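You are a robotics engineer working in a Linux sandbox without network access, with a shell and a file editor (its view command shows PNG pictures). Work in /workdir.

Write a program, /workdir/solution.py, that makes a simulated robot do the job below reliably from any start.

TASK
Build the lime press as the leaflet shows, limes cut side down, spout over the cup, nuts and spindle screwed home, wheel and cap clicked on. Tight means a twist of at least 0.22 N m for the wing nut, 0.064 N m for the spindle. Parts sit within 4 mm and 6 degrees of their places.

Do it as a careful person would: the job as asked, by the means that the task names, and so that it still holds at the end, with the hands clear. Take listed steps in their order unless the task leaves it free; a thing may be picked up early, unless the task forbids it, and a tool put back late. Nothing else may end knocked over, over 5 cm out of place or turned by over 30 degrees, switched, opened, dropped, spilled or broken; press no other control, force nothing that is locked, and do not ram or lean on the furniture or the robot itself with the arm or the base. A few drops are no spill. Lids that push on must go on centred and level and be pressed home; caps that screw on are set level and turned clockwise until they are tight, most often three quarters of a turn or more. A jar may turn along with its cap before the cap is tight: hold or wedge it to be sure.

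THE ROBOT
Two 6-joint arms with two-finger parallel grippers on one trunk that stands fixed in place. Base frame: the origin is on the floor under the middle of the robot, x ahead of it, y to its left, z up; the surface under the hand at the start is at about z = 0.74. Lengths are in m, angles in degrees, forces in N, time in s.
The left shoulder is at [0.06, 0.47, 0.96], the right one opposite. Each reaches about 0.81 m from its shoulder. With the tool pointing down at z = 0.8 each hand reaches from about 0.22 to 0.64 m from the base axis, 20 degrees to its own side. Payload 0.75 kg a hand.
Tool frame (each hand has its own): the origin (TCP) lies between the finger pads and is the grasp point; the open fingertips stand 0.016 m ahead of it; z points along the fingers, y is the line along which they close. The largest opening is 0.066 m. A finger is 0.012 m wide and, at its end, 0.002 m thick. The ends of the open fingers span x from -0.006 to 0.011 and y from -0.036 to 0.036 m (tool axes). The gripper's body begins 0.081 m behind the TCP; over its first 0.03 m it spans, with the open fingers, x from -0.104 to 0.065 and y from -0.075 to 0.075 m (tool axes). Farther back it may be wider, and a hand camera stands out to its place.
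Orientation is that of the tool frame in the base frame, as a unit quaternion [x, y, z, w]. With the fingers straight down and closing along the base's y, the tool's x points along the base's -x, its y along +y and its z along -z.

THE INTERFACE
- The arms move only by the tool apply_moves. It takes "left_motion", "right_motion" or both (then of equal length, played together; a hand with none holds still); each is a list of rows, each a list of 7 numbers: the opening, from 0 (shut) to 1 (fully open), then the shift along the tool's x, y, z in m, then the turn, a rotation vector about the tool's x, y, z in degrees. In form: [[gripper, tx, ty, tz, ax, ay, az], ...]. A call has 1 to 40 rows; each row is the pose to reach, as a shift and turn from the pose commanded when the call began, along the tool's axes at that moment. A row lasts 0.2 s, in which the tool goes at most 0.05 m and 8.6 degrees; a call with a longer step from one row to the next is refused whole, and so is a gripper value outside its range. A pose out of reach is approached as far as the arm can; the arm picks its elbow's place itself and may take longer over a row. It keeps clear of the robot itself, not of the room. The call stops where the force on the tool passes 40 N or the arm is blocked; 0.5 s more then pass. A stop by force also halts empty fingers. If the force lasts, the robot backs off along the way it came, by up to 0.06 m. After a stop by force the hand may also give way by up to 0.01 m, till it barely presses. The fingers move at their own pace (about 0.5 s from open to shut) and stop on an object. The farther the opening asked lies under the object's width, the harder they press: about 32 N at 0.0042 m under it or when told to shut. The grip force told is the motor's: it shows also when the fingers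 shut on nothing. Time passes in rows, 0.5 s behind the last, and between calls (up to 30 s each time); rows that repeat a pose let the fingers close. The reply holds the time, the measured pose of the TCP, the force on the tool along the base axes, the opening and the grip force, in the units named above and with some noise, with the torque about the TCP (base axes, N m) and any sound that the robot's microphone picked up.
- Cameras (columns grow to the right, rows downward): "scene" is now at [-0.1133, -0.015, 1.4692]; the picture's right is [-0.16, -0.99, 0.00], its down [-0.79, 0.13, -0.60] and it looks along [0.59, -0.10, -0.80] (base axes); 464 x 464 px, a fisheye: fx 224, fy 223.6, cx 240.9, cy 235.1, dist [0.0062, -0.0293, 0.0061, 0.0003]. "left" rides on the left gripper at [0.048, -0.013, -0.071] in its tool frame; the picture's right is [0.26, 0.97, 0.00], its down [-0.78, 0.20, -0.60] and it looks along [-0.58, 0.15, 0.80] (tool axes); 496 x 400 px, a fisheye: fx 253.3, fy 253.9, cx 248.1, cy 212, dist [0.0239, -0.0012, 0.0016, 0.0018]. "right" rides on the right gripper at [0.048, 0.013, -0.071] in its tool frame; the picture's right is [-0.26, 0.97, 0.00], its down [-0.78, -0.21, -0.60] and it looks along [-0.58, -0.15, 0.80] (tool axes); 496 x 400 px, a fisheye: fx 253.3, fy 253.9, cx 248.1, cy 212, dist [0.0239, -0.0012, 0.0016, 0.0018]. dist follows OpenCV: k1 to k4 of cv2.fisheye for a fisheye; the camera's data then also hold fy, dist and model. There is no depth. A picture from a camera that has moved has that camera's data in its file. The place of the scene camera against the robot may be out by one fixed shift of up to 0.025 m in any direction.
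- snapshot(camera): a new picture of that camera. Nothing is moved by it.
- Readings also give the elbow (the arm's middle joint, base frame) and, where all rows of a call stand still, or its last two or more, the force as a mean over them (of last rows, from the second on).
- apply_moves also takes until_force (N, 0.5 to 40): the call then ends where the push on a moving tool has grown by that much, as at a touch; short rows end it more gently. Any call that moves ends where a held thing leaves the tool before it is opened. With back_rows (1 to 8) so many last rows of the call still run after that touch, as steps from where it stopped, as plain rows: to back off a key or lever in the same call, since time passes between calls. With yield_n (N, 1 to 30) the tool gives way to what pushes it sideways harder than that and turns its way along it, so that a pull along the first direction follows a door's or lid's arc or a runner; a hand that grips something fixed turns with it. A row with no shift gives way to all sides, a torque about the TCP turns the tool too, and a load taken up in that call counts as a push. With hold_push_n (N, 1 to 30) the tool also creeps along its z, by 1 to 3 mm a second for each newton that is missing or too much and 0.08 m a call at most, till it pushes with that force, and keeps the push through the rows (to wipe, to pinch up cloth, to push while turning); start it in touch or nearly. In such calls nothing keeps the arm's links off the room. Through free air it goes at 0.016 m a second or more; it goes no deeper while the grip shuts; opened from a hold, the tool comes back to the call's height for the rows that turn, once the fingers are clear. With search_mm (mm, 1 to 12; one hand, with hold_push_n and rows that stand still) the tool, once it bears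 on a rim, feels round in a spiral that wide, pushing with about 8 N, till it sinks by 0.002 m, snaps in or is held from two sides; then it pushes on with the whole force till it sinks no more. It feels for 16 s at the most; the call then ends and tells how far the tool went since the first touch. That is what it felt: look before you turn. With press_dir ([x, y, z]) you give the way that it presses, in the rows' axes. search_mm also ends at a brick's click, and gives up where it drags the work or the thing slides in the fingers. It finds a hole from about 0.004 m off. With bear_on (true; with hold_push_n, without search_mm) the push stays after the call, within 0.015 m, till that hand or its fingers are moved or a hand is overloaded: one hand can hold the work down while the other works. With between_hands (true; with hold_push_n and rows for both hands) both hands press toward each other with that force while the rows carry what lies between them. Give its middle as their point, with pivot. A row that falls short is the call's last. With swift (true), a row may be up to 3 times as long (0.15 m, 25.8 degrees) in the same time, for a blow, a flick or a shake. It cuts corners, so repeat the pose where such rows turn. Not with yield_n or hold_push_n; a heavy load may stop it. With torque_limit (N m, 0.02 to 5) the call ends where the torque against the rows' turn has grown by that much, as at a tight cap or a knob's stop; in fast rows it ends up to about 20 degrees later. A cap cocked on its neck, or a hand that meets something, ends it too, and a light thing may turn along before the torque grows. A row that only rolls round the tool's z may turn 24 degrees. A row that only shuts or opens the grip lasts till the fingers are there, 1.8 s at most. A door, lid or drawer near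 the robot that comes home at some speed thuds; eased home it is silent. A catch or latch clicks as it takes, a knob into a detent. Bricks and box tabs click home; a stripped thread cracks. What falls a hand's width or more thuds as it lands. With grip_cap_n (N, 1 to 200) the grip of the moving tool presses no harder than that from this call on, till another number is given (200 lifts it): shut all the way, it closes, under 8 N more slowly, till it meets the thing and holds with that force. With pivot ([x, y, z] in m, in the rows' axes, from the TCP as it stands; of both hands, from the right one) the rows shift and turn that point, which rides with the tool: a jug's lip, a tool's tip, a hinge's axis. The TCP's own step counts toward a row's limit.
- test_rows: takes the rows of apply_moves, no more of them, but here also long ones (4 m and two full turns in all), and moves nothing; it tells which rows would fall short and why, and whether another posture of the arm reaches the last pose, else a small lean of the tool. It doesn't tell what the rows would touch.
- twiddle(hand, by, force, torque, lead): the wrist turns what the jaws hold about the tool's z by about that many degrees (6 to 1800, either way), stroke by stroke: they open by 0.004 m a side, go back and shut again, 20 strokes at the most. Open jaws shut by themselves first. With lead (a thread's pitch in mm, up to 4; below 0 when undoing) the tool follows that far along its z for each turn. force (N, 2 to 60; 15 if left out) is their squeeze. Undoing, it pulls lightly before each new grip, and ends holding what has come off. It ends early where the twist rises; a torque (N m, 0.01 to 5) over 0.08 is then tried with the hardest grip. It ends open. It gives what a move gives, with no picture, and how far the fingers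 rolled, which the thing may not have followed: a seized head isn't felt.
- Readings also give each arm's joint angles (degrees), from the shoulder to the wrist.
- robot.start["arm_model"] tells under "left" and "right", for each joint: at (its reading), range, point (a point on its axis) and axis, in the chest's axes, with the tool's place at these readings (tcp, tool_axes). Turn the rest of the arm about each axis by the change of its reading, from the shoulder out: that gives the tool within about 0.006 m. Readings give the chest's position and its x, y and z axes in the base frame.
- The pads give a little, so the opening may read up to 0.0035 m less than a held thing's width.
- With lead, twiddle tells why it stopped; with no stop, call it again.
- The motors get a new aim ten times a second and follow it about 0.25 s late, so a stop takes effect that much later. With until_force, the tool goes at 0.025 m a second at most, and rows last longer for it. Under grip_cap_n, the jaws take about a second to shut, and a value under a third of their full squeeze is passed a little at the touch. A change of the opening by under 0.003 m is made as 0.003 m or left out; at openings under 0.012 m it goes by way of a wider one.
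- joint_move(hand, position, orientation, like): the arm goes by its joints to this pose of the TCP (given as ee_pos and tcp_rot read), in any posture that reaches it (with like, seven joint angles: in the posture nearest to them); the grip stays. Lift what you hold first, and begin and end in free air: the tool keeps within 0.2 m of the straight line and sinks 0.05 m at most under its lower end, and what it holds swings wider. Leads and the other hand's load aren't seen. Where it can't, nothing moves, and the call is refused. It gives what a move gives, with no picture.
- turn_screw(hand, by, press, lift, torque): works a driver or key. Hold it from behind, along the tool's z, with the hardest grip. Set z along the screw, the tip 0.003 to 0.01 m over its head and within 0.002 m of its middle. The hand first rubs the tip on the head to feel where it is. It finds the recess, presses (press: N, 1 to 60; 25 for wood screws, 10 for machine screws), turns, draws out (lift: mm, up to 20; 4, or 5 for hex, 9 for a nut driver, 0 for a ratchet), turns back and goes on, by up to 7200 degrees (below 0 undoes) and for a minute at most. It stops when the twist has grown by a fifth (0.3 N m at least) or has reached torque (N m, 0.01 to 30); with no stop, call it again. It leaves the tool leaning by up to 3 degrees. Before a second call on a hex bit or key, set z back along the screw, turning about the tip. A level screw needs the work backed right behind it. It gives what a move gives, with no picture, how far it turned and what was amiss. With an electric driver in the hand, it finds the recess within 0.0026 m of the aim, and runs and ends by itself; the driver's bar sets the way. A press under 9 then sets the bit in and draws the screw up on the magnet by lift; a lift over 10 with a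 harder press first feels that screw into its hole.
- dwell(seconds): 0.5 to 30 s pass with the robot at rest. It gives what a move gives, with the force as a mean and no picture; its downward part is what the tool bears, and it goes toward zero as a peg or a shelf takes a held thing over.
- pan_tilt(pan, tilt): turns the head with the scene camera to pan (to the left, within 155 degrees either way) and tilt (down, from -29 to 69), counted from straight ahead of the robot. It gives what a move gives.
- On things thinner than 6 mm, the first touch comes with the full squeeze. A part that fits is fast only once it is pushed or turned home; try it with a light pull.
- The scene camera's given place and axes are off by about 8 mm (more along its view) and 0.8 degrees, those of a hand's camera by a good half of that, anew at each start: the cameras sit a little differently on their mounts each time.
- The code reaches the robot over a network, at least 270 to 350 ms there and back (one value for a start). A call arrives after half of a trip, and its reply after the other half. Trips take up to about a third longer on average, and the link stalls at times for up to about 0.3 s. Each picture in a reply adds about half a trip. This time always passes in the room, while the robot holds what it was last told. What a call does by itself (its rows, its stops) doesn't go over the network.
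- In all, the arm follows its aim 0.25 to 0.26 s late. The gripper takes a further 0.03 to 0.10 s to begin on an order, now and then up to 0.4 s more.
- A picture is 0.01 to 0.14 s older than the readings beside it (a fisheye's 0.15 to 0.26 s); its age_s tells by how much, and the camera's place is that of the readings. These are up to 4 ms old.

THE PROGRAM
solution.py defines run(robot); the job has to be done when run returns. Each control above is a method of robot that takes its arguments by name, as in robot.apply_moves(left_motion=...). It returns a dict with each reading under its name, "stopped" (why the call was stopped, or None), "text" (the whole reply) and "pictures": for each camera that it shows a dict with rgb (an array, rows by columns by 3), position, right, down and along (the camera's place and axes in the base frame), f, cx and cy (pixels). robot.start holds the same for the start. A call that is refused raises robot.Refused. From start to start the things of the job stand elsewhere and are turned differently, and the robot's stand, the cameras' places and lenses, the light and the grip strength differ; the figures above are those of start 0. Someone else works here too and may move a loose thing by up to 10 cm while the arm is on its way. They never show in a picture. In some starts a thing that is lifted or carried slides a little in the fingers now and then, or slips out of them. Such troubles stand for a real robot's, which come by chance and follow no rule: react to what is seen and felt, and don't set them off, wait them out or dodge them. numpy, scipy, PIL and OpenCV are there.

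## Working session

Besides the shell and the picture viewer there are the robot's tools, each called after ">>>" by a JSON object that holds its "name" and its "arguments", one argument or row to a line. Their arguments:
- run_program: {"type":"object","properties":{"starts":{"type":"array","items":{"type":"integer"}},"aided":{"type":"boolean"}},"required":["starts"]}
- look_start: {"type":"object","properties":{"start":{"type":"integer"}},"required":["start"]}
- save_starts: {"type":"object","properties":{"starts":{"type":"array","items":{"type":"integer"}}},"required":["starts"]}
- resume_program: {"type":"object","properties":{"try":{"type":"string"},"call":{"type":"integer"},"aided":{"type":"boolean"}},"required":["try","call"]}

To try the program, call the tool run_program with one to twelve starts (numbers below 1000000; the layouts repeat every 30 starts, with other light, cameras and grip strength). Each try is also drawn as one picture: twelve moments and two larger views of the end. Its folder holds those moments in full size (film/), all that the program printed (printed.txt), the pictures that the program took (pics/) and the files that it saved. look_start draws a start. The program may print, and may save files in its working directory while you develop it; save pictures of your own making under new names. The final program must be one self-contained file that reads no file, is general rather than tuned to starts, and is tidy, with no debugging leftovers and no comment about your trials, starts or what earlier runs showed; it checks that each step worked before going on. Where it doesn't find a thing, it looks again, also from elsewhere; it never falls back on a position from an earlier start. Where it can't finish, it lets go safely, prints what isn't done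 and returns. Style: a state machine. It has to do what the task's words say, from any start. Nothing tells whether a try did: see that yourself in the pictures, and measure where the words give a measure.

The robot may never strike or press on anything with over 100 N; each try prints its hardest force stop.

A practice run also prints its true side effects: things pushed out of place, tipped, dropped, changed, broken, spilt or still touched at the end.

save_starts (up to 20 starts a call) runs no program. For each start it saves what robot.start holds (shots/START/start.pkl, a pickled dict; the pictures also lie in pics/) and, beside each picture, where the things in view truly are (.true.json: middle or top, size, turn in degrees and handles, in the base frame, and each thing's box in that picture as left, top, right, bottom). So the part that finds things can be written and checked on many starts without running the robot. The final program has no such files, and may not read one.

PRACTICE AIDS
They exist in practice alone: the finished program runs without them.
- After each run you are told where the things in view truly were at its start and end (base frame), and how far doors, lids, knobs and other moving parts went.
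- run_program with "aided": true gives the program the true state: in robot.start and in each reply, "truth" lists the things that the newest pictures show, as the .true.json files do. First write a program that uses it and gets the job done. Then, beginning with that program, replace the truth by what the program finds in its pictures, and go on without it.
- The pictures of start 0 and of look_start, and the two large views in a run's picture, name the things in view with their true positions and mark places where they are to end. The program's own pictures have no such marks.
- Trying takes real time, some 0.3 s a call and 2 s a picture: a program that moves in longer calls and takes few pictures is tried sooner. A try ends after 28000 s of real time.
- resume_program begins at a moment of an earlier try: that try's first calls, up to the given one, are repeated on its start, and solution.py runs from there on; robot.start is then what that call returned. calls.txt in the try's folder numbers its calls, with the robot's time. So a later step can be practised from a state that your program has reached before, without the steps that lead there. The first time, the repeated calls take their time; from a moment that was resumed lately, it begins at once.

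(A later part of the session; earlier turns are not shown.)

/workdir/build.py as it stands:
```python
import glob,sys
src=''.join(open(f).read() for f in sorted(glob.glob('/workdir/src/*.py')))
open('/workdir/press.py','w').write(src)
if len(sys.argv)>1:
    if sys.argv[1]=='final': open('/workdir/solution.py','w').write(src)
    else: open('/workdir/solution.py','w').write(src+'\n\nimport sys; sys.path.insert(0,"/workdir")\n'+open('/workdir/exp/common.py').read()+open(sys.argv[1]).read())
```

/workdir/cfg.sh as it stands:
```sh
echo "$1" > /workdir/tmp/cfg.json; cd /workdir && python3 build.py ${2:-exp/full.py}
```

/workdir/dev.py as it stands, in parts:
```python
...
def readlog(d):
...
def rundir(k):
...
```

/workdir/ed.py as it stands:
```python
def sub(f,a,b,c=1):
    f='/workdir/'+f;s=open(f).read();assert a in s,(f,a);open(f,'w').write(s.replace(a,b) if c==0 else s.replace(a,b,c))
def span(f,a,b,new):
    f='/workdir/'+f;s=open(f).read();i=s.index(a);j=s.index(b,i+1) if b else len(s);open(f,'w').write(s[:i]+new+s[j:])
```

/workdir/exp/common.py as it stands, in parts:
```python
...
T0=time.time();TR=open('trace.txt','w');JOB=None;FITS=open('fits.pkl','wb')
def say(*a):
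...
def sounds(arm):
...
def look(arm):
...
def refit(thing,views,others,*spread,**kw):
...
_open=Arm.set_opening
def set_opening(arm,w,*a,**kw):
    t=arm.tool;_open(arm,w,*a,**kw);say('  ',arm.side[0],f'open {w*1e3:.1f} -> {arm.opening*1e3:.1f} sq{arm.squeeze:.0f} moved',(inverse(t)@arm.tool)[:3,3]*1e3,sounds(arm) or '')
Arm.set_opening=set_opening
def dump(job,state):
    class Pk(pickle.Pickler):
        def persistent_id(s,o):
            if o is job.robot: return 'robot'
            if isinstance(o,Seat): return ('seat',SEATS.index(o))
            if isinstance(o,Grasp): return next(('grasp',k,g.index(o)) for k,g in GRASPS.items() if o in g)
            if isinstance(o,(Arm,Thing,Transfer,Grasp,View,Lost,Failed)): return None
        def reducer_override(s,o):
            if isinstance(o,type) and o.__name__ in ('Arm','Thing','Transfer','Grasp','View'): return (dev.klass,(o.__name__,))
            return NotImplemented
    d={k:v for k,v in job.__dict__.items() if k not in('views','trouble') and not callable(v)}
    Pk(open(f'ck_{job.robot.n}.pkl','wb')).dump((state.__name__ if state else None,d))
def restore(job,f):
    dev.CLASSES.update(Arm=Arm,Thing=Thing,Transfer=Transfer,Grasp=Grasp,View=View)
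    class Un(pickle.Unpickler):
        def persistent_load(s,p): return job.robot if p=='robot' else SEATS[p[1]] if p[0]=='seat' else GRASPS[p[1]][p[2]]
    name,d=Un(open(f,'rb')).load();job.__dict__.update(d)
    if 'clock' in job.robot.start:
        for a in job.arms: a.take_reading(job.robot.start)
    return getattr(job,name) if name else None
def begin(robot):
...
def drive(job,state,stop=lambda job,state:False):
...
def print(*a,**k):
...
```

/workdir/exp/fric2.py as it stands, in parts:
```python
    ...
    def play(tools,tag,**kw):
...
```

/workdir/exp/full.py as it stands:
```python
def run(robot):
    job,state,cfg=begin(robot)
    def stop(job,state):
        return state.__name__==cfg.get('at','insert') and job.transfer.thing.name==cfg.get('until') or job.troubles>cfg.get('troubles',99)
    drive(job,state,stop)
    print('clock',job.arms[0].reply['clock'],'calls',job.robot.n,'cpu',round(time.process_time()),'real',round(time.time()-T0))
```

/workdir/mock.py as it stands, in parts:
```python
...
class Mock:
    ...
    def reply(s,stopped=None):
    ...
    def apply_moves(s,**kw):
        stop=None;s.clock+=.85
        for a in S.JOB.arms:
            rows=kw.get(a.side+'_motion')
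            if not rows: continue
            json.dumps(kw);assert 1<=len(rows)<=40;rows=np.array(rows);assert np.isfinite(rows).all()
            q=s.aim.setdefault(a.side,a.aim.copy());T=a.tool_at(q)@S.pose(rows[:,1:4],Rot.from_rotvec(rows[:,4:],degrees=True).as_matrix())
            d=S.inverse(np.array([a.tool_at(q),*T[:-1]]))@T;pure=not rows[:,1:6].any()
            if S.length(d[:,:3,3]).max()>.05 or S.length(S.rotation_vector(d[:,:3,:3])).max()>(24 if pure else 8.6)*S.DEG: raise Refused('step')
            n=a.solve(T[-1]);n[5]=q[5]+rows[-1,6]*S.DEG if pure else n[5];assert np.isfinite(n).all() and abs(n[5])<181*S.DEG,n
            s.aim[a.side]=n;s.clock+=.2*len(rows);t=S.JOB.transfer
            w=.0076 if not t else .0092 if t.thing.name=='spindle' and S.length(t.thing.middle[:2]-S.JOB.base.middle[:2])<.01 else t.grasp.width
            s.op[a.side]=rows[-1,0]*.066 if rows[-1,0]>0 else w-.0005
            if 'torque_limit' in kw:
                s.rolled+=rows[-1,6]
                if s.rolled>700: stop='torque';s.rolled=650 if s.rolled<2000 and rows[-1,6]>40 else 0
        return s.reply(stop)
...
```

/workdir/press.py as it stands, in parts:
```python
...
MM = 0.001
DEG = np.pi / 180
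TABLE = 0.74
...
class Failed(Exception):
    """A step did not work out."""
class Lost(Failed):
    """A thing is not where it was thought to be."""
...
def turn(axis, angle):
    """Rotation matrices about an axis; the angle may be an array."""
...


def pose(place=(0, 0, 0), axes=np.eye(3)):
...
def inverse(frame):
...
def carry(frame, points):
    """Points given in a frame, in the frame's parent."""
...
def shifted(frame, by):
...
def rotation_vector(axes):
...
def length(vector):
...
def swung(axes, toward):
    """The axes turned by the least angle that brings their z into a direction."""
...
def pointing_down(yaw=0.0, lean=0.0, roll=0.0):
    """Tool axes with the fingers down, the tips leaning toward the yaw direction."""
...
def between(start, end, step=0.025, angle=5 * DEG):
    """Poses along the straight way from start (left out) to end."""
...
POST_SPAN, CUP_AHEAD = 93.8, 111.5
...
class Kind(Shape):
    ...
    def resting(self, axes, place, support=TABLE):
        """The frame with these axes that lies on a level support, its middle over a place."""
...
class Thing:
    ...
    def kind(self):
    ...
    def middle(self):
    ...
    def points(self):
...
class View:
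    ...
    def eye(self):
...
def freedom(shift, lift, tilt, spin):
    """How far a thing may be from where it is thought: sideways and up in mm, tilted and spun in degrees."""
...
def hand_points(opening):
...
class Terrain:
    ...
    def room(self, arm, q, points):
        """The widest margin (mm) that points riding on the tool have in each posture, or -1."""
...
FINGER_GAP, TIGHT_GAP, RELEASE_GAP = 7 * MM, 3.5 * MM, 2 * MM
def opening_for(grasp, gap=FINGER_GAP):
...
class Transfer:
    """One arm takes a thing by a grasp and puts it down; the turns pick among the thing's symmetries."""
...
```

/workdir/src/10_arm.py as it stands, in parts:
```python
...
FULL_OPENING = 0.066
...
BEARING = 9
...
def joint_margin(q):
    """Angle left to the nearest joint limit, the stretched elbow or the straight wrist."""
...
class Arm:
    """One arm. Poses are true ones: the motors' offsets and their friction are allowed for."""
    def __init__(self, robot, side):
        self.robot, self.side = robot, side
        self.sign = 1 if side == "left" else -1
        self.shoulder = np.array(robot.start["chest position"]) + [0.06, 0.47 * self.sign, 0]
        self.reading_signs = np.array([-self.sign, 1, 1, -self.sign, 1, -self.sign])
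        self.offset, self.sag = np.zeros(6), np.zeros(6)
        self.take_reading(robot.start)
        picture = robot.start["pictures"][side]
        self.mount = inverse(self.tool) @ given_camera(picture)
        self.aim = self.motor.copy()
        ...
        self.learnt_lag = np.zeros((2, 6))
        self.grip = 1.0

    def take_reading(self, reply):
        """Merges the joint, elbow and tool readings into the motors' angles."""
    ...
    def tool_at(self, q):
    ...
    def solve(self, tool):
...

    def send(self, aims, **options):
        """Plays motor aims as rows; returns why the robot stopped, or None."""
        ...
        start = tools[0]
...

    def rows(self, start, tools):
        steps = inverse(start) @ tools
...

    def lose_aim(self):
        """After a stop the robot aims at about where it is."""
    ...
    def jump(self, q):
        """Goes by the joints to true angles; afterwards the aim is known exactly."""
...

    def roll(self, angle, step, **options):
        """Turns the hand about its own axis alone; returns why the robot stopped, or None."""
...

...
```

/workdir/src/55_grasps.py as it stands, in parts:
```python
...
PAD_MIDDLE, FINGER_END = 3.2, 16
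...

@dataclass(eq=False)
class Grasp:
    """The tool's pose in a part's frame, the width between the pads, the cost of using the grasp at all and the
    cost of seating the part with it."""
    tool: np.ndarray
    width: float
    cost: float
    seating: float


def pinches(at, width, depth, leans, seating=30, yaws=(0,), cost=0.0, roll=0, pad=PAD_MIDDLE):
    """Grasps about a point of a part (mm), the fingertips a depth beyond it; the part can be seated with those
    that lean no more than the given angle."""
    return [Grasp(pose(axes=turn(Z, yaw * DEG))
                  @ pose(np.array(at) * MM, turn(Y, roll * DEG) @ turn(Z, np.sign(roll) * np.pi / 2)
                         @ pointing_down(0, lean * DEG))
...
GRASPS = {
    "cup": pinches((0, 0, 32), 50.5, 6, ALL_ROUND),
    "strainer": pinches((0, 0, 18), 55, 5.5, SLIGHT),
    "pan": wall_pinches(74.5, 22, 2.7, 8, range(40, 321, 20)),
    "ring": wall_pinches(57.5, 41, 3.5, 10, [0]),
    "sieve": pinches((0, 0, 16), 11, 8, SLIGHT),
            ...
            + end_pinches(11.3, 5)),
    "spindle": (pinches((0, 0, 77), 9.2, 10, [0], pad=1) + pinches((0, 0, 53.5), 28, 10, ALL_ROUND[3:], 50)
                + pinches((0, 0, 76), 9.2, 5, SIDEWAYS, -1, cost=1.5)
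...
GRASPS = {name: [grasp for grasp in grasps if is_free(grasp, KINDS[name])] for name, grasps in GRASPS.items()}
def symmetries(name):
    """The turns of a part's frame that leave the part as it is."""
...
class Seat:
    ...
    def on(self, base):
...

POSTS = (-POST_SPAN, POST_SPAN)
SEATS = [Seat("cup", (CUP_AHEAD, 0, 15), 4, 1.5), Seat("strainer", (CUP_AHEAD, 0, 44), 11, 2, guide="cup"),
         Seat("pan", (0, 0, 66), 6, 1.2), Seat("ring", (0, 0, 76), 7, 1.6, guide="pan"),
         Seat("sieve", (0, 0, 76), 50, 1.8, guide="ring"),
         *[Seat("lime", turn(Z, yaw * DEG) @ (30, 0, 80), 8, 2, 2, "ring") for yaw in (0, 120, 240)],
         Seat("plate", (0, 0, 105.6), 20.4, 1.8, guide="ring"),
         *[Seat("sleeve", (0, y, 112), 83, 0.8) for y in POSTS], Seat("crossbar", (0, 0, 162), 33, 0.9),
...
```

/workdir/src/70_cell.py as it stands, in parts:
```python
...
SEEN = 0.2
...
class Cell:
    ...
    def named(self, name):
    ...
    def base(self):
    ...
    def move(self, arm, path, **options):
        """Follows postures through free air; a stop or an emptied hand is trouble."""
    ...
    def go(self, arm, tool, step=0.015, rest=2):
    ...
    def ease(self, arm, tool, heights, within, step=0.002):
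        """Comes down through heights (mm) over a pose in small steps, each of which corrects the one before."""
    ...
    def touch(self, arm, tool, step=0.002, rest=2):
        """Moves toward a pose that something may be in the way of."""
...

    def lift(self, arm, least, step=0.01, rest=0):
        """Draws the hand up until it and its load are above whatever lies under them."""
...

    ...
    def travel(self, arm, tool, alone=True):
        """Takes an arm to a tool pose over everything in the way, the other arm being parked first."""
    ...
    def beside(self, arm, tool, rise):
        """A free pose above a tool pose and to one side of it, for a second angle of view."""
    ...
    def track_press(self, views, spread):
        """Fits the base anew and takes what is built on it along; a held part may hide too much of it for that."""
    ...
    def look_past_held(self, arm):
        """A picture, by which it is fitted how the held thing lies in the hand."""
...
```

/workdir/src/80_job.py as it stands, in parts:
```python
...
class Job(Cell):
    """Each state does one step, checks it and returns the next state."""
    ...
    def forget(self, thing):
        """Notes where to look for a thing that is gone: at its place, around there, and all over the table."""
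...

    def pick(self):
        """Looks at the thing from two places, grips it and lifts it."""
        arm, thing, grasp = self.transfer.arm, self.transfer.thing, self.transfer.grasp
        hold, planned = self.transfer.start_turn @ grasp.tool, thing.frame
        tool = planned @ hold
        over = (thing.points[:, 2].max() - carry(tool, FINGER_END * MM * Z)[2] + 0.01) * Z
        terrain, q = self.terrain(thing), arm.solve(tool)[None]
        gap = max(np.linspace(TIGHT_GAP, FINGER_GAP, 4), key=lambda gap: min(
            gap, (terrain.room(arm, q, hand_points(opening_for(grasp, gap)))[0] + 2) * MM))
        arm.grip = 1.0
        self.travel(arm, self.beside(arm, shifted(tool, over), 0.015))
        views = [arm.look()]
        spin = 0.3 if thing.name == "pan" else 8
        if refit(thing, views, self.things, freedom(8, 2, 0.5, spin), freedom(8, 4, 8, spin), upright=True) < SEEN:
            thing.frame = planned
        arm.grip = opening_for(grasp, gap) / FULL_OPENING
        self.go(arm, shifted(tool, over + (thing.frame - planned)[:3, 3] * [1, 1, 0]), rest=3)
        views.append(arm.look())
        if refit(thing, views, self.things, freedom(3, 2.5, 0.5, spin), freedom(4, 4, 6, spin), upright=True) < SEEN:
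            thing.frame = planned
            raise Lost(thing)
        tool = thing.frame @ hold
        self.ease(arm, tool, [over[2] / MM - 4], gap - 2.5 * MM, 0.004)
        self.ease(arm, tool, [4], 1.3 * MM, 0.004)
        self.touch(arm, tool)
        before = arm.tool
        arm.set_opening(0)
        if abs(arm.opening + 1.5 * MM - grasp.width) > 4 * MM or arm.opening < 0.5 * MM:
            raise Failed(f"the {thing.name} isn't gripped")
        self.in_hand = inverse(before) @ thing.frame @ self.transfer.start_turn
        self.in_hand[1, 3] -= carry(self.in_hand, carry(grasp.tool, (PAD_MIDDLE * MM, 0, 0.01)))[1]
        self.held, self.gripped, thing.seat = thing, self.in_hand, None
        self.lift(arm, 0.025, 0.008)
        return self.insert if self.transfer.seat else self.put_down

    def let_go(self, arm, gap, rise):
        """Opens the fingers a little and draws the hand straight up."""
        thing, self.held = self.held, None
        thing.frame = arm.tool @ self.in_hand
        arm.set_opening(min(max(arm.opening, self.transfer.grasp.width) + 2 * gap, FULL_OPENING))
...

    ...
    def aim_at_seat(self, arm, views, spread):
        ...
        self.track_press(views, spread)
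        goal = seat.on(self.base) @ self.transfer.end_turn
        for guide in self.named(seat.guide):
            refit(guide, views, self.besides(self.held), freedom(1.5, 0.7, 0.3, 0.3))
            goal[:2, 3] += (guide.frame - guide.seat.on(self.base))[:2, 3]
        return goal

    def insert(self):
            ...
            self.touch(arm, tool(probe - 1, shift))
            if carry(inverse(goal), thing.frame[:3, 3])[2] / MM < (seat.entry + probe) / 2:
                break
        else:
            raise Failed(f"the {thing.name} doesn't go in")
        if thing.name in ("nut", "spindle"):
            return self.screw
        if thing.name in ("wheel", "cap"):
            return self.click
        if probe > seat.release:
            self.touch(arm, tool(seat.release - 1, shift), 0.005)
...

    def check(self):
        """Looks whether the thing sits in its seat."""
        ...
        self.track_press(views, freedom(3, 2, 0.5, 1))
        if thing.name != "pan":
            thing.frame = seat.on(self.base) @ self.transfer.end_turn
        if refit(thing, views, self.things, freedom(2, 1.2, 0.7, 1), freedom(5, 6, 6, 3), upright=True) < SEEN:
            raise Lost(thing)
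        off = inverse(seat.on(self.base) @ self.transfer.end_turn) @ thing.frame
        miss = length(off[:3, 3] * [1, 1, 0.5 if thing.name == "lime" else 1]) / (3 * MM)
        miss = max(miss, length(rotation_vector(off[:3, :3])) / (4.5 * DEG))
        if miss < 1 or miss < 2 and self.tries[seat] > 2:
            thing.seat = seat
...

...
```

```bash
cd /workdir && grep -h NOTE runs/025_start0/trace.txt | grep -E "seen|sunk|looked|end|again|stopped|stroke [012]\.0" | awk '{printf "%s %s %s %s %s %s | ", $1,$4,$5,$6,$8,$9}' | fold -w 220; echo; cat src/40_fit.py
```

```text
735 sunk h187.6 q6=-69.2 Mz-0.08 Fz11.7 | 736 looked h187.0 q6=-69.2 Mz-0.08 Fz11.7 | 737 stroke 0.0 h185.7 lag0.94 Mz0.03 | 740 seen h187.2 q6=-68.8 Mz0.02 Fz-0.9 | 744 stroke 1.0 h186.9 lag0.69 Mz0.03 | 747 seen h187.3
 q6=-68.3 Mz0.01 Fz-2.8 | 751 stroke 2.0 h186.5 lag0.69 Mz0.00 | 754 seen h185.6 q6=-68.2 Mz-0.03 Fz1.2 | 760 seen h185.9 q6=-67.4 Mz0.01 Fz-1.7 | 766 seen h184.5 q6=-66.8 Mz-0.03 Fz-0.9 | 772 seen h183.9 q6=-65.9 Mz0.00
 Fz3.7 | 778 seen h183.3 q6=-65.7 Mz-0.03 Fz1.8 | 784 seen h183.0 q6=-65.2 Mz0.01 Fz-4.5 | 793 seen h181.7 q6=-65.1 Mz-0.01 Fz-0.7 | 802 seen h181.5 q6=-64.4 Mz-0.02 Fz4.0 | 811 seen h181.1 q6=-63.9 Mz-0.04 Fz0.2 | 820 s
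een h179.7 q6=-63.4 Mz-0.02 Fz-2.6 | 823 stroke 12.0 h179.4 lag0.09 Mz0.05 | 824 again 0.35 h179.4 lag0.09 Mz0.05 | 829 end h180.3 q6=-23.0 Mz0.00 Fz3.0 | 871 sunk h187.1 q6=75.6 Mz-0.03 Fz10.4 | 872 looked h188.3 q6=75.
6 Mz-0.03 Fz10.4 | 873 stroke 0.0 h187.7 lag0.56 Mz0.08 | 876 seen h188.5 q6=-44.6 Mz0.01 Fz-2.1 | 880 stroke 1.0 h187.9 lag0.50 Mz0.03 | 883 seen h188.1 q6=-42.7 Mz-0.04 Fz-0.1 | 887 stroke 2.0 h187.5 lag0.34 Mz0.03 | 8
90 seen h187.8 q6=-42.4 Mz0.00 Fz-0.5 | 896 seen h186.9 q6=-41.7 Mz0.02 Fz1.8 | 902 seen h186.2 q6=-41.0 Mz-0.06 Fz1.0 | 908 seen h185.7 q6=-40.5 Mz-0.02 Fz-2.0 | 914 seen h184.7 q6=-39.9 Mz0.02 Fz-2.8 | 920 seen h184.4 
q6=-39.4 Mz0.00 Fz0.3 | 926 seen h184.2 q6=-39.0 Mz0.02 Fz-1.0 | 932 seen h183.9 q6=-38.5 Mz-0.01 Fz-0.3 | 938 seen h182.8 q6=-37.7 Mz-0.01 Fz1.8 | 947 seen h182.7 q6=-37.2 Mz0.01 Fz-1.7 | 953 stroke 12.3 h182.5 lag-0.17
 Mz0.03 | 954 again 0.35 h182.5 lag-0.17 Mz0.08 | 959 end h181.7 q6=133.7 Mz0.07 Fz3.9 | 


# ---------------------------------------------------------------- fitting shapes to pictures

def hidden_by(things, eye, points):
    hidden = np.zeros(len(points), bool)
    for thing in things:
        back = inverse(thing.frame)
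        hidden |= thing.kind.hides(carry(back, eye), carry(back, points))
    return hidden


def seen_edges(shape, frame, view, blockers=(), most=260):
    """Where a placed shape's edges show: their points, pixels and normals in the picture."""
    eye = carry(inverse(frame), view.eye)
    local, steps = shape.outline(eye)
    points = carry(frame, local)
    pixels = view.pixels(points)
    along = view.pixels(carry(frame, local + 0.1 * steps)) - pixels
    run = np.cumsum(10 * length(along) * view.shows(pixels))
    kept = np.diff(np.floor(run / max(1.5, run.max(initial=0) / most / 1.3)), prepend=0) > 0
    kept[kept] = ~shape.hides(eye, local[kept])
    kept[kept] = ~hidden_by([*blockers, *view.load], view.eye, points[kept])
    return points[kept], pixels[kept], unit(along[kept])[:, ::-1] * [-1, 1]


class Probe:
    """The edges that views should show of a placed shape, and how they shift with a small move of it."""

    def __init__(self, shape, frame, views, blockers, most=260):
        self.frame, self.pivot, self.scans, slopes = frame, carry(frame, shape.middle), [], [np.zeros((0, 6))]
        for view in views:
            points, pixels, normals = seen_edges(shape, frame, view, blockers, most)
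            if len(points):
                shift = ((view.pixels(points + 1e-4 * np.eye(3)[:, None]) - pixels) * normals).sum(-1).T / 1e-4
                slopes.append(np.hstack([shift, np.cross(points - self.pivot, shift)]))
                self.scans.append((view, pixels, normals))
        self.slope = np.concatenate(slopes)

    def strength(self, offsets):
        return np.concatenate([view.edge_strength(pixels, normals, offsets) for view, pixels, normals in self.scans])

    def moved(self, step):
        return pose(self.pivot) @ twist(step) @ pose(-self.pivot) @ self.frame

    def best_move(self, spread, tries=1200):
        """Of many random moves within a spread (6 x n), the one that puts the most edges on edges, and its merit."""
        draws = np.random.default_rng(0).uniform(-1, 1, (spread.shape[1], tries))
        draws[:, 0] = 0
        shifts = (self.slope @ spread).astype(np.float32) @ draws.astype(np.float32)
        reach = float(np.clip(np.percentile(np.abs(shifts[:, :50]).max(1), 90), 2, 60))
        strength = self.strength(np.linspace(-reach, reach, 2 * int(reach) + 21)).astype(np.float32)
        count = strength.shape[1]
        strength = cv2.GaussianBlur(strength, (0, 1), count / 30) - cv2.GaussianBlur(strength, (0, 1), count / 8)
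        index = np.clip((shifts / reach + 1) * (count - 1) / 2 + 0.5, 0, count - 1).astype(np.int32)
        merit = np.take_along_axis(strength, index, 1).sum(0) / (len(index) + 15)
        return spread @ draws[:, merit.argmax()], merit.max()

    def refined(self, spread, gone):
        """The move onto the nearest edges and their agreement with it; gone is the move made so far."""
        offsets = np.arange(-3, 3.01, 0.2)
        strength = self.strength(offsets)
        peaks = np.where((strength >= np.roll(strength, 1, 1)) & (strength > np.roll(strength, -1, 1)), strength, 0)
        peaks[:, [0, -1]] = 0
        slope, x = self.slope @ spread, np.zeros(spread.shape[1])
        made = np.linalg.lstsq(spread, gone, rcond=None)[0]
        for window in (1.5, 1.2, 1.0, 0.8, 0.7, 0.7):
            votes = peaks * np.exp(-0.5 * ((offsets - (slope @ x)[:, None]) / window) ** 2)
            weighted = slope.T * votes.max(1) ** 2
            doubt = 2 + 0.08 * (votes.max(1) ** 2).sum()
            x = np.linalg.solve(weighted @ slope + doubt * np.eye(len(x)),
                                weighted @ offsets[votes.argmax(1)] - doubt * made)
        return spread @ x, votes.max(1)


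def freedom(shift, lift, tilt, spin):
    """How far a thing may be from where it is thought: sideways and up in mm, tilted and spun in degrees."""
    return np.diag([shift * MM, shift * MM, lift * MM, tilt * DEG, tilt * DEG, spin * DEG])


def fit_pose(shape, frame, views, spread, blockers=(), search=(1, 0.4, 0.15)):
    """Moves a placed shape, within a spread, onto the views' edges; gives its frame and a score from 0 to 1."""
    gone, agreement = np.zeros(6), [0]
    for share in (*search, None, None):
        probe = Probe(shape, frame, views, blockers, 260 if share is None else 120)
        if len(probe.slope) < 12:
            return frame, 0.0
        if share is None:
            step, agreement = probe.refined(spread, gone)
        else:
            step, _ = probe.best_move(spread * share)
        frame, gone = probe.moved(step), gone + step
    return frame, float(np.sum(agreement) / (len(agreement) + 15))
```

```bash
cd /workdir && python3 - <<'E'
import dev,numpy as np
L=dev.readlog(dev.rundir('025'))
for e in L:
    if e[0]==1019: print({k:v for k,v in e[3].items() if not k.startswith(('left','right','chest','text'))}); print([l for l in e[3]['text'].split('\n') if not l.startswith(('left_','right_'))])
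import collections
c=collections.Counter()
for r in ('020','022','024','025'):
  for e in dev.readlog(dev.rundir(r)):
    if isinstance(e[3],dict):
        for l in e[3].get('text','').split('\n'):
            if not l.startswith(('left_','right_','clock','chest','head pan','left joints','right joints','stops so')): c[r,l[:110]]+=1
for k,v in c.items(): print(k,v)
E
cat src/20_view.py | sed -n 1,135p
```

```text
{'stopped': 'stopped in row 33 (left hand): the held thing left the tool; the commanded pose is now the measured one', 'clock': 2062.4, 'head pan, tilt': [-9.2, 53.4], 'heard': 'thud', 'stopped in row 33 (left hand)': 'the held thing left the tool; the commanded pose is now the measured one', 'pictures': {}}
['clock: 2062.4', "left joints allow a turn about the tool's z of: [170.0, -170.0]", 'chest position: [0.0, 0.0001, 0.9601]', 'chest axes: [[1.0, 0.0, 0.0], [0.0, 1.0, 0.0], [0.0, 0.0, 1.0]]', 'head pan, tilt: [-9.2, 53.4]', 'heard: thud', 'stopped in row 33 (left hand): the held thing left the tool; the commanded pose is now the measured one']
('020', 'taken') 43
('022', 'taken') 40
('024', 'taken') 78
('024', 'stopped in row 4 (right hand): the force on the tool passed its limit at 40 N (the readings are from after the') 1
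('024', 'stopped in row 5 (right hand): the force on the tool passed its limit at 47 N (the readings are from after the') 1
('024', 'stopped in row 4 (right hand): the force on the tool passed its limit at 42 N (the readings are from after the') 1
('024', 'stopped in row 10 (right hand): the force on the tool passed its limit at 40 N (the readings are from after th') 1
('025', 'taken') 148
('025', 'stopped in row 7 (left hand): the torque grew by the amount asked; the commanded pose is now the measured one') 1
('025', 'stopped in row 4 (left hand): the torque grew by the amount asked; the commanded pose is now the measured one') 2
('025', 'stopped in row 8 (left hand): the torque grew by the amount asked; the commanded pose is now the measured one') 1
('025', 'stopped in row 12 (right hand): the held thing left the tool; the commanded pose is now the measured one') 1
('025', 'heard: thud') 1
('025', 'stopped in row 33 (left hand): the held thing left the tool; the commanded pose is now the measured one') 1


# ---------------------------------------------------------------- pictures

def given_camera(picture):
    axes = np.column_stack([picture["right"], picture["down"], picture["along"]])
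    return pose(picture["position"], Rotation.from_matrix(axes).as_matrix())


def above(value, limit, width):
    """A soft step from 0 to 1."""
    return np.clip(0.5 + (value - limit) / width, 0, 1)


def tints(image, window):
    """How well each pixel fits each colour, from 0 to 1; the window spans the surroundings, in pixels."""
    image = np.clip(image, 0, 255).astype(np.uint8)
    red, green, blue = np.log(image + np.float32(8)).transpose(2, 0, 1)
    usual = np.log(cv2.medianBlur(image, window | 1) + np.float32(8)).transpose(2, 0, 1)
    warm, yellow, dark = red - green, green - blue, usual[0] - red
    unlike = np.maximum(above(dark, 0.14, 0.16), above(usual[0] - usual[2] - red + blue, 0.14, 0.16))
    greenish, dull = above(-warm, 0.08, 0.15), above(0.17, np.abs(warm - 0.13), 0.1) * above(-yellow, -0.45, 0.2)
    return {"green": greenish * above(-yellow, -0.85, 0.3), "lime": greenish * above(yellow, 0.8, 0.3),
            "red": above(warm, 0.7, 0.3), "brass": above(warm, 0.03, 0.1) * above(yellow, 0.95, 0.4),
            "black": dull * above(dark, 0.6, 0.5), "steel": dull * unlike,
            "wood": above(warm, 0.14, 0.1) * above(yellow, 0.48, 0.2),
            "white": above(-yellow, -0.1, 0.1) * above(red, 5.2, 0.3),
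            "paper": above(-warm, -0.1, 0.08) * above(-yellow, -0.3, 0.15) * (1 - greenish)}


def edge_tensor(image):
    """The colour gradient's structure tensor (xx, xy, yy), scaled by the brightness around."""
    image = cv2.GaussianBlur(image.astype(np.float32), (0, 0), 0.6)
    scale = 1 / (cv2.GaussianBlur(image.mean(2), (0, 0), 4) + 60)
    across, down = (cv2.Scharr(image, -1, *order) / 32 * scale[..., None] for order in ((1, 0), (0, 1)))
    return np.stack([(across * across).mean(2), (across * down).mean(2), (down * down).mean(2)], -1)


class View:
    """A fisheye picture with the pose of its camera."""

    def __init__(self, picture, arm=None):
        self.rgb = np.asarray(picture["rgb"], np.uint8)
        self.focal = np.array([picture["f"], picture["fy"]])
        self.centre = np.array([picture["cx"], picture["cy"]])
        self.dist = np.array(picture["dist"])
        self.arm, self.frame, self.load = arm, given_camera(picture), []
        if arm:
            self.motor, self.opening = arm.motor.copy(), arm.opening
            self.locate()

    def locate(self):
        self.tool = self.arm.tool_at(self.arm.true_angles(self.motor))
        self.frame = self.tool @ self.arm.mount

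    @property
    def eye(self):
        return self.frame[:3, 3]

    def stretch(self, angle):
        square, k = angle * angle, self.dist
        return 1 + square * (k[0] + square * (k[1] + square * (k[2] + square * k[3])))

    def pixels(self, points, frame=None):
        frame = self.frame if frame is None else frame
        local = (points - frame[:3, 3]) @ frame[:3, :3]
        across = np.hypot(local[..., 0], local[..., 1]) + 1e-12
        angle = np.minimum(np.arctan2(across, local[..., 2]), 1.5)
        return self.centre + self.focal * local[..., :2] * (angle * self.stretch(angle) / across)[..., None]

    def local_rays(self, pixels):
        flat = (pixels - self.centre) / self.focal
        bent = angle = length(flat)
        for _ in range(5):
            angle = bent / self.stretch(angle)
        return np.concatenate([unit(flat) * np.sin(angle)[..., None], np.cos(angle)[..., None]], -1)

    def on_level(self, pixels, height):
        rays = self.local_rays(np.asarray(pixels, float)) @ self.frame[:3, :3].T
        return self.eye + rays * (height - self.eye[2]) / np.minimum(rays[..., 2:], -1e-3)

    def sample(self, image, pixels):
        """Bilinear values of an image at pixels of shape (rows, columns, 2)."""
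        return cv2.remap(image, pixels.astype(np.float32), None, cv2.INTER_LINEAR)

    @cached_property
    def gradients(self):
        return edge_tensor(self.rgb)

    @cached_property
    def tints(self):
        return tints(self.rgb, 71)

    def edge_strength(self, pixels, normals, offsets):
        """From 0 to 1, how plain an edge runs across each normal at each offset along it."""
        scan = pixels[:, None] + normals[:, None] * offsets[:, None]
        xx, xy, yy = cv2.split(cv2.remap(self.gradients, scan.astype(np.float32), None, cv2.INTER_CUBIC))
        nx, ny = normals.T[..., None]
        across = np.maximum(nx * nx * xx + 2 * nx * ny * xy + ny * ny * yy, 0)
        strength = np.maximum(np.sqrt(across) - np.sqrt(np.maximum(xx + yy - across, 0)), 0)
        return strength / (strength + 0.03)

    def shows(self, pixels):
        columns, rows = np.clip(np.round(pixels), 0, np.array(self.clear_mask.shape[::-1]) - 1).astype(int).T
        return self.clear_mask[rows, columns] > 0

    @cached_property
    def clear_mask(self):
        """Where neither the lens's rim nor a finger is."""
        rows, columns = self.rgb.shape[:2]
        mask = np.zeros((rows, columns), np.uint8)
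        cv2.circle(mask, tuple(np.round(self.centre).astype(int).tolist()), int(self.focal[0] * 1.06), 1, -1)
        mask[:2] = mask[-2:] = mask[:, :2] = mask[:, -2:] = 0
        if self.arm:
            cover = np.zeros_like(mask)
            for side, piece in itertools.product((1, -1), FINGER_PIECES):
                corners = on_finger(piece, side, self.opening)
                dense = np.concatenate([np.linspace(a, b, 6) for a, b in itertools.combinations(corners, 2)])
                cv2.fillConvexPoly(cover, cv2.convexHull(self.pixels(dense, self.arm.mount).astype(np.int32)), 1)
            mask[cv2.dilate(cover, np.ones((5, 5), np.uint8)) > 0] = 0
        return mask


# Finger outlines in mm and tool axes, y counted from the fingertip's inner face.
FINGER_EDGES = [[(-1.27, -0.05, 16), (-25.21, 6.66, -50)],
                [(9.0, 0, 16), (-1.27, -0.05, 16)],
                [(8.38, 2.25, 16), (16.67, 19.92, -25)]]
FINGER_PIECES = [[(-1.3, 0, 16), (9, 0, 16), (8.4, 2.3, 16), (-1.3, 2.3, 16), (-29, 7.7, -60), (-29, 24, -60),
                  (21, 5.5, -40), (19.5, 26, -40)],
                 [(21, 5.5, -40), (19.5, 26, -40), (33, 7, -52), (33, 26, -52), (33, 7.5, -66), (33, 26, -66),
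                  (-29, 7.7, -60), (-29, 26, -60), (0, 9, -90), (0, 26, -90)]]


def on_finger(points_mm, side, opening):
    return (np.array(points_mm) * MM + [0, opening / 2, 0]) * [1, side, 1]
```

```bash
cd /workdir && python3 - <<'E'
from ed import *
span('src/10_arm.py','    def send(self','    def rows(self','''    def play(self, rows, **options):
        """One call of rows; returns why the robot stopped or fell short, or None."""
        self.take_reading(self.robot.apply_moves(**{f"{self.side}_motion": rows}, **options))
        self.clicked = self.clicked or "click" in self.reply.get("heard", "")
        stopped = self.reply["stopped"] or ("out of reach" if "out of reach" in self.reply["text"] else None)
        if stopped:
            self.lose_aim()
        return stopped

    def send(self, aims, **options):
        """Plays motor aims as rows."""
        tools = self.tool_at(np.array([self.aim, *aims]))
        steps = np.concatenate([tools[:1], *[between(a, b, 0.048, 8.4 * DEG) for a, b in zip(tools, tools[1:])]])
        for first in range(0, len(steps) - 1, 40):
            if stopped := self.play(self.rows(steps[first], steps[first + 1:first + 41]), **options):
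                return stopped
        self.aim = aims[-1]
        return None

''')
span('src/10_arm.py','    def roll(self','    def set_opening','''    def roll(self, angle, step, advance=0.0, **options):
        """Sets the fingers, advances along the hand's axis and turns about it."""
        angles = np.linspace(0, angle, int(abs(angle) / step) + 2)[0 if advance else 1:]
        rows = [[self.grip] + [0] * 6] + [[self.grip, 0, 0, advance, 0, 0, float(angle / DEG)] for angle in angles]
        self.aim, self.wanted = (self.solve(self.tool_at(q) @ pose(advance * Z)) + [0, 0, 0, 0, 0, angle]
                                 for q in (self.aim, self.wanted))
        return self.play(rows, **options)

''')
sub('src/10_arm.py','        self.grip = 1.0\n\n    def take','        self.grip, self.clicked = 1.0, False\n\n    def take')
sub('src/55_grasps.py','''(pinches((0, 0, 77), 9.2, 10, [0], pad=1) + pinches''','''(pinches((0, 0, 55), 28, 4, [0], pad=1) + pinches''')
sub('src/55_grasps.py','''POSTS = (-POST_SPAN, POST_SPAN)
''','''@dataclass
class Thread:
    """The pitch of a threaded part, the twist at which it is tight, the turn of a stroke, the most strokes that it
    can take, and how wide the fingers open to go back."""
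    pitch: float
    tight: float
    sweep: float
    strokes: int
    opening: float


THREADS = {"nut": Thread(1.25 * MM, 0.22, 180 * DEG, 22, 50 * MM),
           "spindle": Thread(4 * MM, 0.064, 280 * DEG, 22, 42 * MM)}
POSTS = (-POST_SPAN, POST_SPAN)
''')
sub('src/70_cell.py','''    def lift(self''','''    def bear_down(self, arm, most, force=BEARING, step=2.5 * MM):
        """Lowers the hand in steps until it presses with a force or something clicks."""
        top, arm.clicked = arm.tool, False
        for depth in np.arange(step, most + step, step):
            self.touch(arm, shifted(top, -depth * Z), step / 2, rest=1)
            if arm.force[2] > force or arm.clicked:
                break

    def lift(self''')
span('src/80_job.py','    def pick(self):','    def let_go','''    def pick(self):
        self.grip()
        self.lift(self.transfer.arm, 0.025, 0.008)
        return self.insert if self.transfer.seat else self.put_down

    def grip(self):
        """Looks at the thing from two places and grips it."""
        arm, thing, grasp = self.transfer.arm, self.transfer.thing, self.transfer.grasp
        hold, planned = self.transfer.start_turn @ grasp.tool, thing.frame
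        tool = planned @ hold
        over = (thing.points[:, 2].max() - carry(tool, FINGER_END * MM * Z)[2] + 0.01) * Z
        terrain, q = self.terrain(thing), arm.solve(tool)[None]
        gap = max(np.linspace(TIGHT_GAP, FINGER_GAP, 4), key=lambda gap: min(
            gap, (terrain.room(arm, q, hand_points(opening_for(grasp, gap)))[0] + 2) * MM))
        arm.grip = 1.0
        self.travel(arm, self.beside(arm, shifted(tool, over), 0.015))
        views = [arm.look()]
        spin = 0.3 if thing.name == "pan" else 8
        if refit(thing, views, self.things, freedom(8, 2, 0.5, spin), freedom(8, 4, 8, spin), upright=True) < SEEN:
            thing.frame = planned
        arm.grip = opening_for(grasp, gap) / FULL_OPENING
        self.go(arm, shifted(tool, over + (thing.frame - planned)[:3, 3] * [1, 1, 0]), rest=3)
        views.append(arm.look())
        if refit(thing, views, self.things, freedom(3, 2.5, 0.5, spin), freedom(4, 4, 6, spin), upright=True) < SEEN:
            thing.frame = planned
            raise Lost(thing)
        tool = thing.frame @ hold
        self.ease(arm, tool, [over[2] / MM - 4], gap - 2.5 * MM, 0.004)
        self.ease(arm, tool, [4], 1.3 * MM, 0.004)
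        self.touch(arm, tool)
        before = arm.tool
        arm.set_opening(0)
        if abs(arm.opening + 1.5 * MM - grasp.width) > 4 * MM or arm.opening < 0.5 * MM:
            raise Failed(f"the {thing.name} isn't gripped")
        self.in_hand = inverse(before) @ thing.frame @ self.transfer.start_turn
        self.in_hand[1, 3] -= carry(self.in_hand, carry(grasp.tool, (PAD_MIDDLE * MM, 0, 0.01)))[1]
        self.held, self.gripped, thing.seat = thing, self.in_hand, None

''')
sub('src/80_job.py','''            if carry(inverse(goal), thing.frame[:3, 3])[2] / MM < (seat.entry + probe) / 2:
                break
''','''            feet = np.zeros((1, 3))
            if thing.name == "crossbar":  # it swings in the fingers instead of stopping the hand
                self.look_past_held(arm)
                feet = np.outer(POSTS, Y) * MM
            if carry(inverse(goal) @ thing.frame, feet)[:, 2].max() / MM < (seat.entry + probe) / 2:
                break
''')
sub('src/80_job.py','''        if thing.name in ("nut", "spindle"):
            return self.screw
        if thing.name in ("wheel", "cap"):
            return self.click
''','''        if thing.name in (*THREADS, *PUSH_FITS):
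            self.bear_down(arm, probe * MM)
            return self.screw if thing.name in THREADS else self.click
''')
sub('src/55_grasps.py','POSTS = (-POST_SPAN, POST_SPAN)\n','PUSH_FITS = {"wheel": 13 * MM, "cap": 0}\nPOSTS = (-POST_SPAN, POST_SPAN)\n')
sub('src/80_job.py','''    def check(self):''','''    def regrip(self):
        """Takes hold, along its axis, of a part that stands in its thread."""
        arm, thing, seat = self.transfer.arm, self.transfer.thing, self.transfer.seat
        if self.held:
            self.let_go(arm, FINGER_GAP, 0.045)
        grasp, turns = GRASPS[thing.name][0], symmetries(thing.name)
        thing.frame[:3, :3] = swung(thing.frame[:3, :3], Z)
        rolls = arm.solve(thing.frame @ turns @ grasp.tool)[:, 5]
        self.transfer = Transfer(arm, thing, grasp, turns[np.abs(rolls + 80 * DEG).argmin()], None, seat, turns[0])
        self.grip()
        return self.screw

    def screw(self):
        """Turns a nut or the spindle down its thread, stroke by stroke, until the twist tells that it is tight."""
        arm, thing, grasp = self.transfer.arm, self.transfer.thing, self.transfer.grasp
        if grasp is not GRASPS[thing.name][0]:
            return self.regrip
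        thread, self.held = THREADS[thing.name], None
        for count in range(thread.strokes):
            tight = self.stroke(arm, thread)
            thing.frame = arm.tool @ self.in_hand
            if tight:
                arm.set_opening(thread.opening)
                self.go(arm, shifted(arm.tool, 0.04 * Z), 0.01, rest=3)
                return self.check
            if abs(arm.opening + 1.5 * MM - grasp.width) > 4 * MM:
                raise Failed(f"the {thing.name} isn't gripped")
            arm.grip = thread.opening / FULL_OPENING
            arm.roll(-thread.sweep, 23 * DEG)
            if count % 3 == 0:
                self.follow_thread(arm, thing, grasp)
        raise Failed(f"the {thing.name} doesn't get tight")

    @staticmethod
    def stroke(arm, thread):
        """Shuts the fingers and turns to the end of the sweep; tells whether the part has become tight."""
        arm.grip, advance = 0, thread.pitch * (thread.sweep / 2 - arm.wanted[5]) / (2 * np.pi)
        while (angle := thread.sweep / 2 - arm.wanted[5]) > 2 * DEG:
            if (arm.roll(angle, 14 * DEG, advance, torque_limit=thread.tight)
                    and arm.roll(28 * DEG, 2 * DEG, torque_limit=1.5 * thread.tight)):
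                return True
            advance = 0.0
        return False

    def follow_thread(self, arm, thing, grasp):
        """Looks how far a threaded part has got and sets the open fingers about it anew."""
        views = [arm.look()]
        self.track_press(views, freedom(2, 1.5, 0.4, 0.5))
        thing.frame[:2, 3] = self.transfer.seat.on(self.base)[:2, 3]
        if refit(thing, views, self.things, freedom(1, 3, 0.5, 8), upright=True) < SEEN:
            raise Failed(f"the {thing.name} isn't on its thread")
        tools = thing.frame @ symmetries(thing.name) @ grasp.tool
        tool = tools[(tools[:, :3, 0] @ arm.tool[:3, 0]).argmax()]
        self.go(arm, pose(tool[:3, 3], swung(tool[:3, :3], -Z)), 0.002, rest=1)
        self.in_hand = inverse(arm.tool) @ thing.frame

    def check(self):''')
sub('src/80_job.py','''        if thing.name != "pan":
            thing.frame = seat.on(self.base) @ self.transfer.end_turn
''','''        goal = seat.on(self.base) @ self.transfer.end_turn
        if thing.name in THREADS:
            goal[:3, :3] = swung(thing.frame[:3, :3], goal[:3, 2])
        if thing.name != "pan":
            thing.frame = goal
''')
sub('src/80_job.py','''        off = inverse(seat.on(self.base) @ self.transfer.end_turn) @ thing.frame
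        miss = length(off[:3, 3] * [1, 1, 0.5 if thing.name == "lime" else 1]) / (3 * MM)
        miss = max(miss, length(rotation_vector(off[:3, :3])) / (4.5 * DEG))
''','''        off = inverse(goal) @ thing.frame
        miss = length(off[:3, 3] * [1, 1, 0.5 if thing.name == "lime" else 1]) / (3 * MM)
        miss = max(miss, length(rotation_vector(off[:3, :3]) * [1, 1, thing.name != "nut"]) / (4.5 * DEG))
''')
sub('exp/common.py','''def dump(job''','''_roll=Arm.roll
def roll(arm,angle,step,advance=0.,**kw):
    q=arm.motor[5];st=_roll(arm,angle,step,advance,**kw);m=np.array(arm.reply[arm.side+'_moment'])
    say(f'   roll {angle/DEG:.0f}@{step/DEG:.0f} q6 {q/DEG:.0f}->{arm.motor[5]/DEG:.0f} z{(arm.tool[2,3]-TABLE)*1e3:.1f} Mz{m[2]:.2f} Fz{arm.force[2]:.1f} op{arm.opening*1e3:.1f}',(st or '')[:70],sounds(arm)[1 if st else 0:] or '');return st
Arm.roll=roll
def dump(job''')
sub('exp/common.py',"for a in job.arms: a.take_reading(job.robot.start)","for a in job.arms: a.take_reading(job.robot.start);a.clicked=False")
E
cat > exp/x2.py <<'E'
def height(job):
    return carry(inverse(job.base.frame),job.transfer.thing.frame[:3,3])[2]*1e3
def note(job,tag,arm):
    say('NOTE',tag,f'h{height(job):.1f} q6={arm.motor[5]/DEG:.1f} Fz{arm.force[2]:.1f} op{arm.opening*1e3:.1f}',sounds(arm) or '')
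def click(job):
    arm,thing,seat=job.transfer.arm,job.held,job.transfer.seat
    job.look_past_held(arm);note(job,'looked',arm)
    job.bear_down(arm,0.014,28,0.002);job.look_past_held(arm);note(job,f'pushed {arm.clicked}',arm)
    job.touch(arm,arm.tool)
    job.let_go(arm,4*MM,0.03);v=[arm.look()];refit(thing,v,job.things,freedom(2,4,2,0));note(job,'free',arm)
    wheel=thing.name=='wheel';top=(16 if wheel else 17.8)+16
    t=pose(thing.frame[:3,3]+top*MM*Z,swung(arm.tool[:3,:3],-Z))@pose((-3.2*MM,0,0))
    arm.set_opening(0.013 if wheel else 0);job.ease(arm,t,[14,3],.7*MM)
    job.bear_down(arm,0.02,30,0.002);note(job,f'pressed {arm.clicked}',arm)
    job.go(arm,shifted(t,.02*Z));arm.set_opening(.066);v=[arm.look()];job.travel(arm,job.beside(arm,arm.tool,.005));v.append(arm.look());refit(thing,v,job.things,freedom(1.5,3,1.5,0));note(job,'end',arm)
    thing.seat=seat
    return job.choose
Job.click=click
_insert=Job.insert
def insert(job):
    global HOPS
    name=job.held.name;all_=HOPS
    if name not in('spindle','wheel','cap'): return _insert(job)
    HOPS=all_[:4]
    try: nxt=_insert(job)
    except Failed as e:
        if "go in" not in str(e): raise
        say('NOTE blocked at entry');nxt=job.screw if name=='spindle' else job.click
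    finally: HOPS=all_
    arm,thing=job.transfer.arm,job.held
    job.look_past_held(arm);note(job,'in',arm)
    if name=='spindle' and height(job)>172:
        t=arm.tool;c=thing.frame[:3,3]
        for sweep in (120,90,70,50,30):
            q=arm.solve(np.array([pose(c)@pose(axes=turn(Z,-a*DEG))@pose(-c)@shifted(t,-(1.5+a/90)*MM*Z) for a in np.arange(5,sweep+1,5)]))
            if joint_margin(q).min()>0 and job.terrain(*job.named('crossbar')).room(arm,q,hand_points(arm.opening)).min()>=0: job.move(arm,q,free=False);break
        job.look_past_held(arm);note(job,f'swung {sweep}',arm)
    return nxt
Job.insert=insert
_check=Job.check
def check(job):
    thing=job.transfer.thing
    if thing.name=='spindle':
        note(job,'spindle end',job.transfer.arm)
        for s,dz in zip(SEATS[-3:],(0,61,77)): s.place=(0,0,height(job)+dz)
    return _check(job)
Job.check=check
def run(robot):
    job,state,cfg=begin(robot)
    if cfg['resume']==['025',959]:
        for a in job.arms: a.lose_aim()
        if 'clock' in robot.start:
            job.arms[0].jump(job.arms[0].solve(pose((.33,.25,1.06),pointing_down())))
        if cfg.get('nut'):
            nut=[t for t in job.named('nut') if t.seat is SEATS[-4]]+[t for t in job.named('nut') if t.seat is SEATS[-5]]
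            nut=min(nut,key=lambda t:t.middle[1]);nut.frame=nut.kind.resting(np.eye(3),np.array([.272,-.008]));nut.seat=None;job.forget(nut)
    drive(job,state,lambda job,state:job.troubles>cfg.get('troubles',99) or state.__name__==cfg.get('at','insert') and job.transfer.thing.name==cfg.get('until'))
    print('clock',job.arms[0].reply['clock'],'calls',job.robot.n,'cpu',round(time.process_time()),'real',round(time.time()-T0))
E
python3 - <<'E'
from ed import *
sub('mock.py',"w=.0076 if not t else .0092 if t.thing.name=='spindle' and S.length(t.thing.middle[:2]-S.JOB.base.middle[:2])<.01 else t.grasp.width","w=.0076 if not t else t.grasp.width")
sub('mock.py',"pure=not rows[:,1:6].any()","pure=not rows[:,[1,2,4,5]].any()")
E
bash cfg.sh '{"resume":["025",959],"state":"choose","troubles":0}' exp/x2.py && timeout 300 python3 mock.py | tail -5; python3 tr.py mock | cut -c1-150 | head -40; python3 tr.py mock 1000 1030 | grep roll
```

```text
    self.clicked = self.clicked or "click" in self.reply.get("heard", "")
                   ^^^^^^^^^^^^
AttributeError: 'Arm' object has no attribute 'clicked'

clock 7.65 calls 960 cpu 2 real 1

959 right spindle stage w28 lean110 PRINT Traceback (most recent call last):
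  File "/workdir/solution.py", line 2211, in drive
    try: name=state.__name__;state=job.step(state)
                                   ~~~~~~~~^^^^^^^
  File "/workdir/solution.py", line 1796, in step
    return state()
  File "/workdir/solution.py", line 1941, in pick
    self.grip()
    ~~~~~~~~~^^
  File "/workdir/solution.py", line 1955, in grip
    self.travel(arm, self.beside(arm, shifted(tool, over), 0.015))
    ~~~~~~~~~~~^^^^^^^^^^^^^^^^^^^^^^^^^^^^^^^^^^^^^^^^^^^^^^^^^^^
  File "/workdir/solution.py", line 1665, in travel
    self.park(self.arms[arm is self.arms[0]])
    ~~~~~~~~~^^^^^^^^^^^^^^^^^^^^^^^^^^^^^^^^
  File "/workdir/solution.py", line 1670, in park
    self.travel(arm, parking(arm), alone=False)
    ~~~~~~~~~~~^^^^^^^^^^^^^^^^^^^^^^^^^^^^^^^^
  File "/workdir/solution.py", line 1666, in travel
    self.move(arm, route(arm, arm.q, arm.solve(tool), self.terrain(), self.load(arm)), rest=3)
    ~~~~~~~~~^^^^^^^^^^^^^^^^^^^^^^^^^^^^^^^^^^^^^^^^^^^^^^^^^^^^^^^^^^^^^^^^^^^^^^^^^^^^^^^^^
  File "/workdir/solution.py", line 1612, in move
    stopped = arm.follow(path, **options)
  File "/workdir/solution.py", line 2164, in follow
    st=_follow(arm,path,rest,free,**kw);g=arm.tool_at(np.asarray(path)[-1]);e=inverse(g)@arm.tool
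  File "/workdir/solution.py", line 288, in follow
    stopped = self.send(aims + aims[-1:] * rest, **options)
  File "/workdir/solution.py", line 260, in send
    if stopped := self.play(self.rows(steps[first], steps[first + 1:first + 41]), **options):
                  ~~~~~~~~~^^^^^^^^^^^^^^^^^^^^^^^^^^^^^^^^^^^^^^^^^^^^^^^^^^^^^^^^^^^^^^^^^
  File "/workdir/solution.py", line 249, in play
    self.clicked = self.clicked or "click" in self.reply.get("heard", "")
                   ^^^^^^^^^^^^
AttributeError: 'Arm' object has no attribute 'clicked'
  File "/workdir/solution.py", line 2211, in drive
    try: name=state.__name__;state=job.step(state)
                                   ~~~~~~~~^^^^^^^
  File "/workdir/solution.py", line 1796, in step
    return state()
```

```bash
cd /workdir && python3 - <<'E'
from ed import *
sub('exp/common.py',"""    if 'clock' in job.robot.start:
        for a in job.arms: a.take_reading(job.robot.start);a.clicked=False""","""    for a in job.arms:
        a.clicked=False
        if 'clock' in job.robot.start: a.take_reading(job.robot.start)""")
E
bash cfg.sh '{"resume":["025",959],"state":"choose","troubles":0}' exp/x2.py && timeout 300 python3 mock.py 2>&1| tail -5; python3 tr.py mock | cut -c1-150 | head -30; python3 tr.py mock 1000 1030 | grep roll
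```

```text
screw: the spindle doesn't get tight
clock 406.95000000000044 calls 1099 cpu 7 real 6

959 right spindle stage w28 lean110. |969 put_down.
976 left spindle seat w28 lean40. |986 insert................
   1009 in h138.5 q6=-7.0 Fz0.0 op27.5 |1009 screw |1009 regrip. |1019 screw PRINT screw: the spindle doesn't get tight PRINT clock 406.95000000000044
1020 126s/5 roll 217@14 q6 -77->140 z202.7 Mz0.00 Fz0.0 op27.5
1021 129s/5 roll -280@23 q6 140->-140 z202.7 Mz0.00 Fz0.0 op42.0
1024 136s/5 roll 285@14 q6 -145->140 z199.6 Mz0.00 Fz0.0 op27.5
1025 140s/5 roll -280@23 q6 140->-140 z199.6 Mz0.00 Fz0.0 op42.0
1026 145s/5 roll 280@14 q6 -140->140 z196.5 Mz0.00 Fz0.0 op27.5 torque
1027 149s/5 roll 28@2 q6 140->168 z200.2 Mz0.00 Fz0.0 op27.5
1028 153s/5 roll -280@23 q6 168->-112 z200.2 Mz0.00 Fz0.0 op42.0
1029 158s/5 roll 252@14 q6 -112->140 z197.4 Mz0.00 Fz0.0 op27.5 torque
1030 162s/5 roll 28@2 q6 140->168 z197.4 Mz0.00 Fz0.0 op27.5
```

```bash
cd /workdir && bash cfg.sh '{"resume":["025",959],"state":"choose","troubles":1,"nut":true}' exp/x2.py
```

```text
(no output)
```

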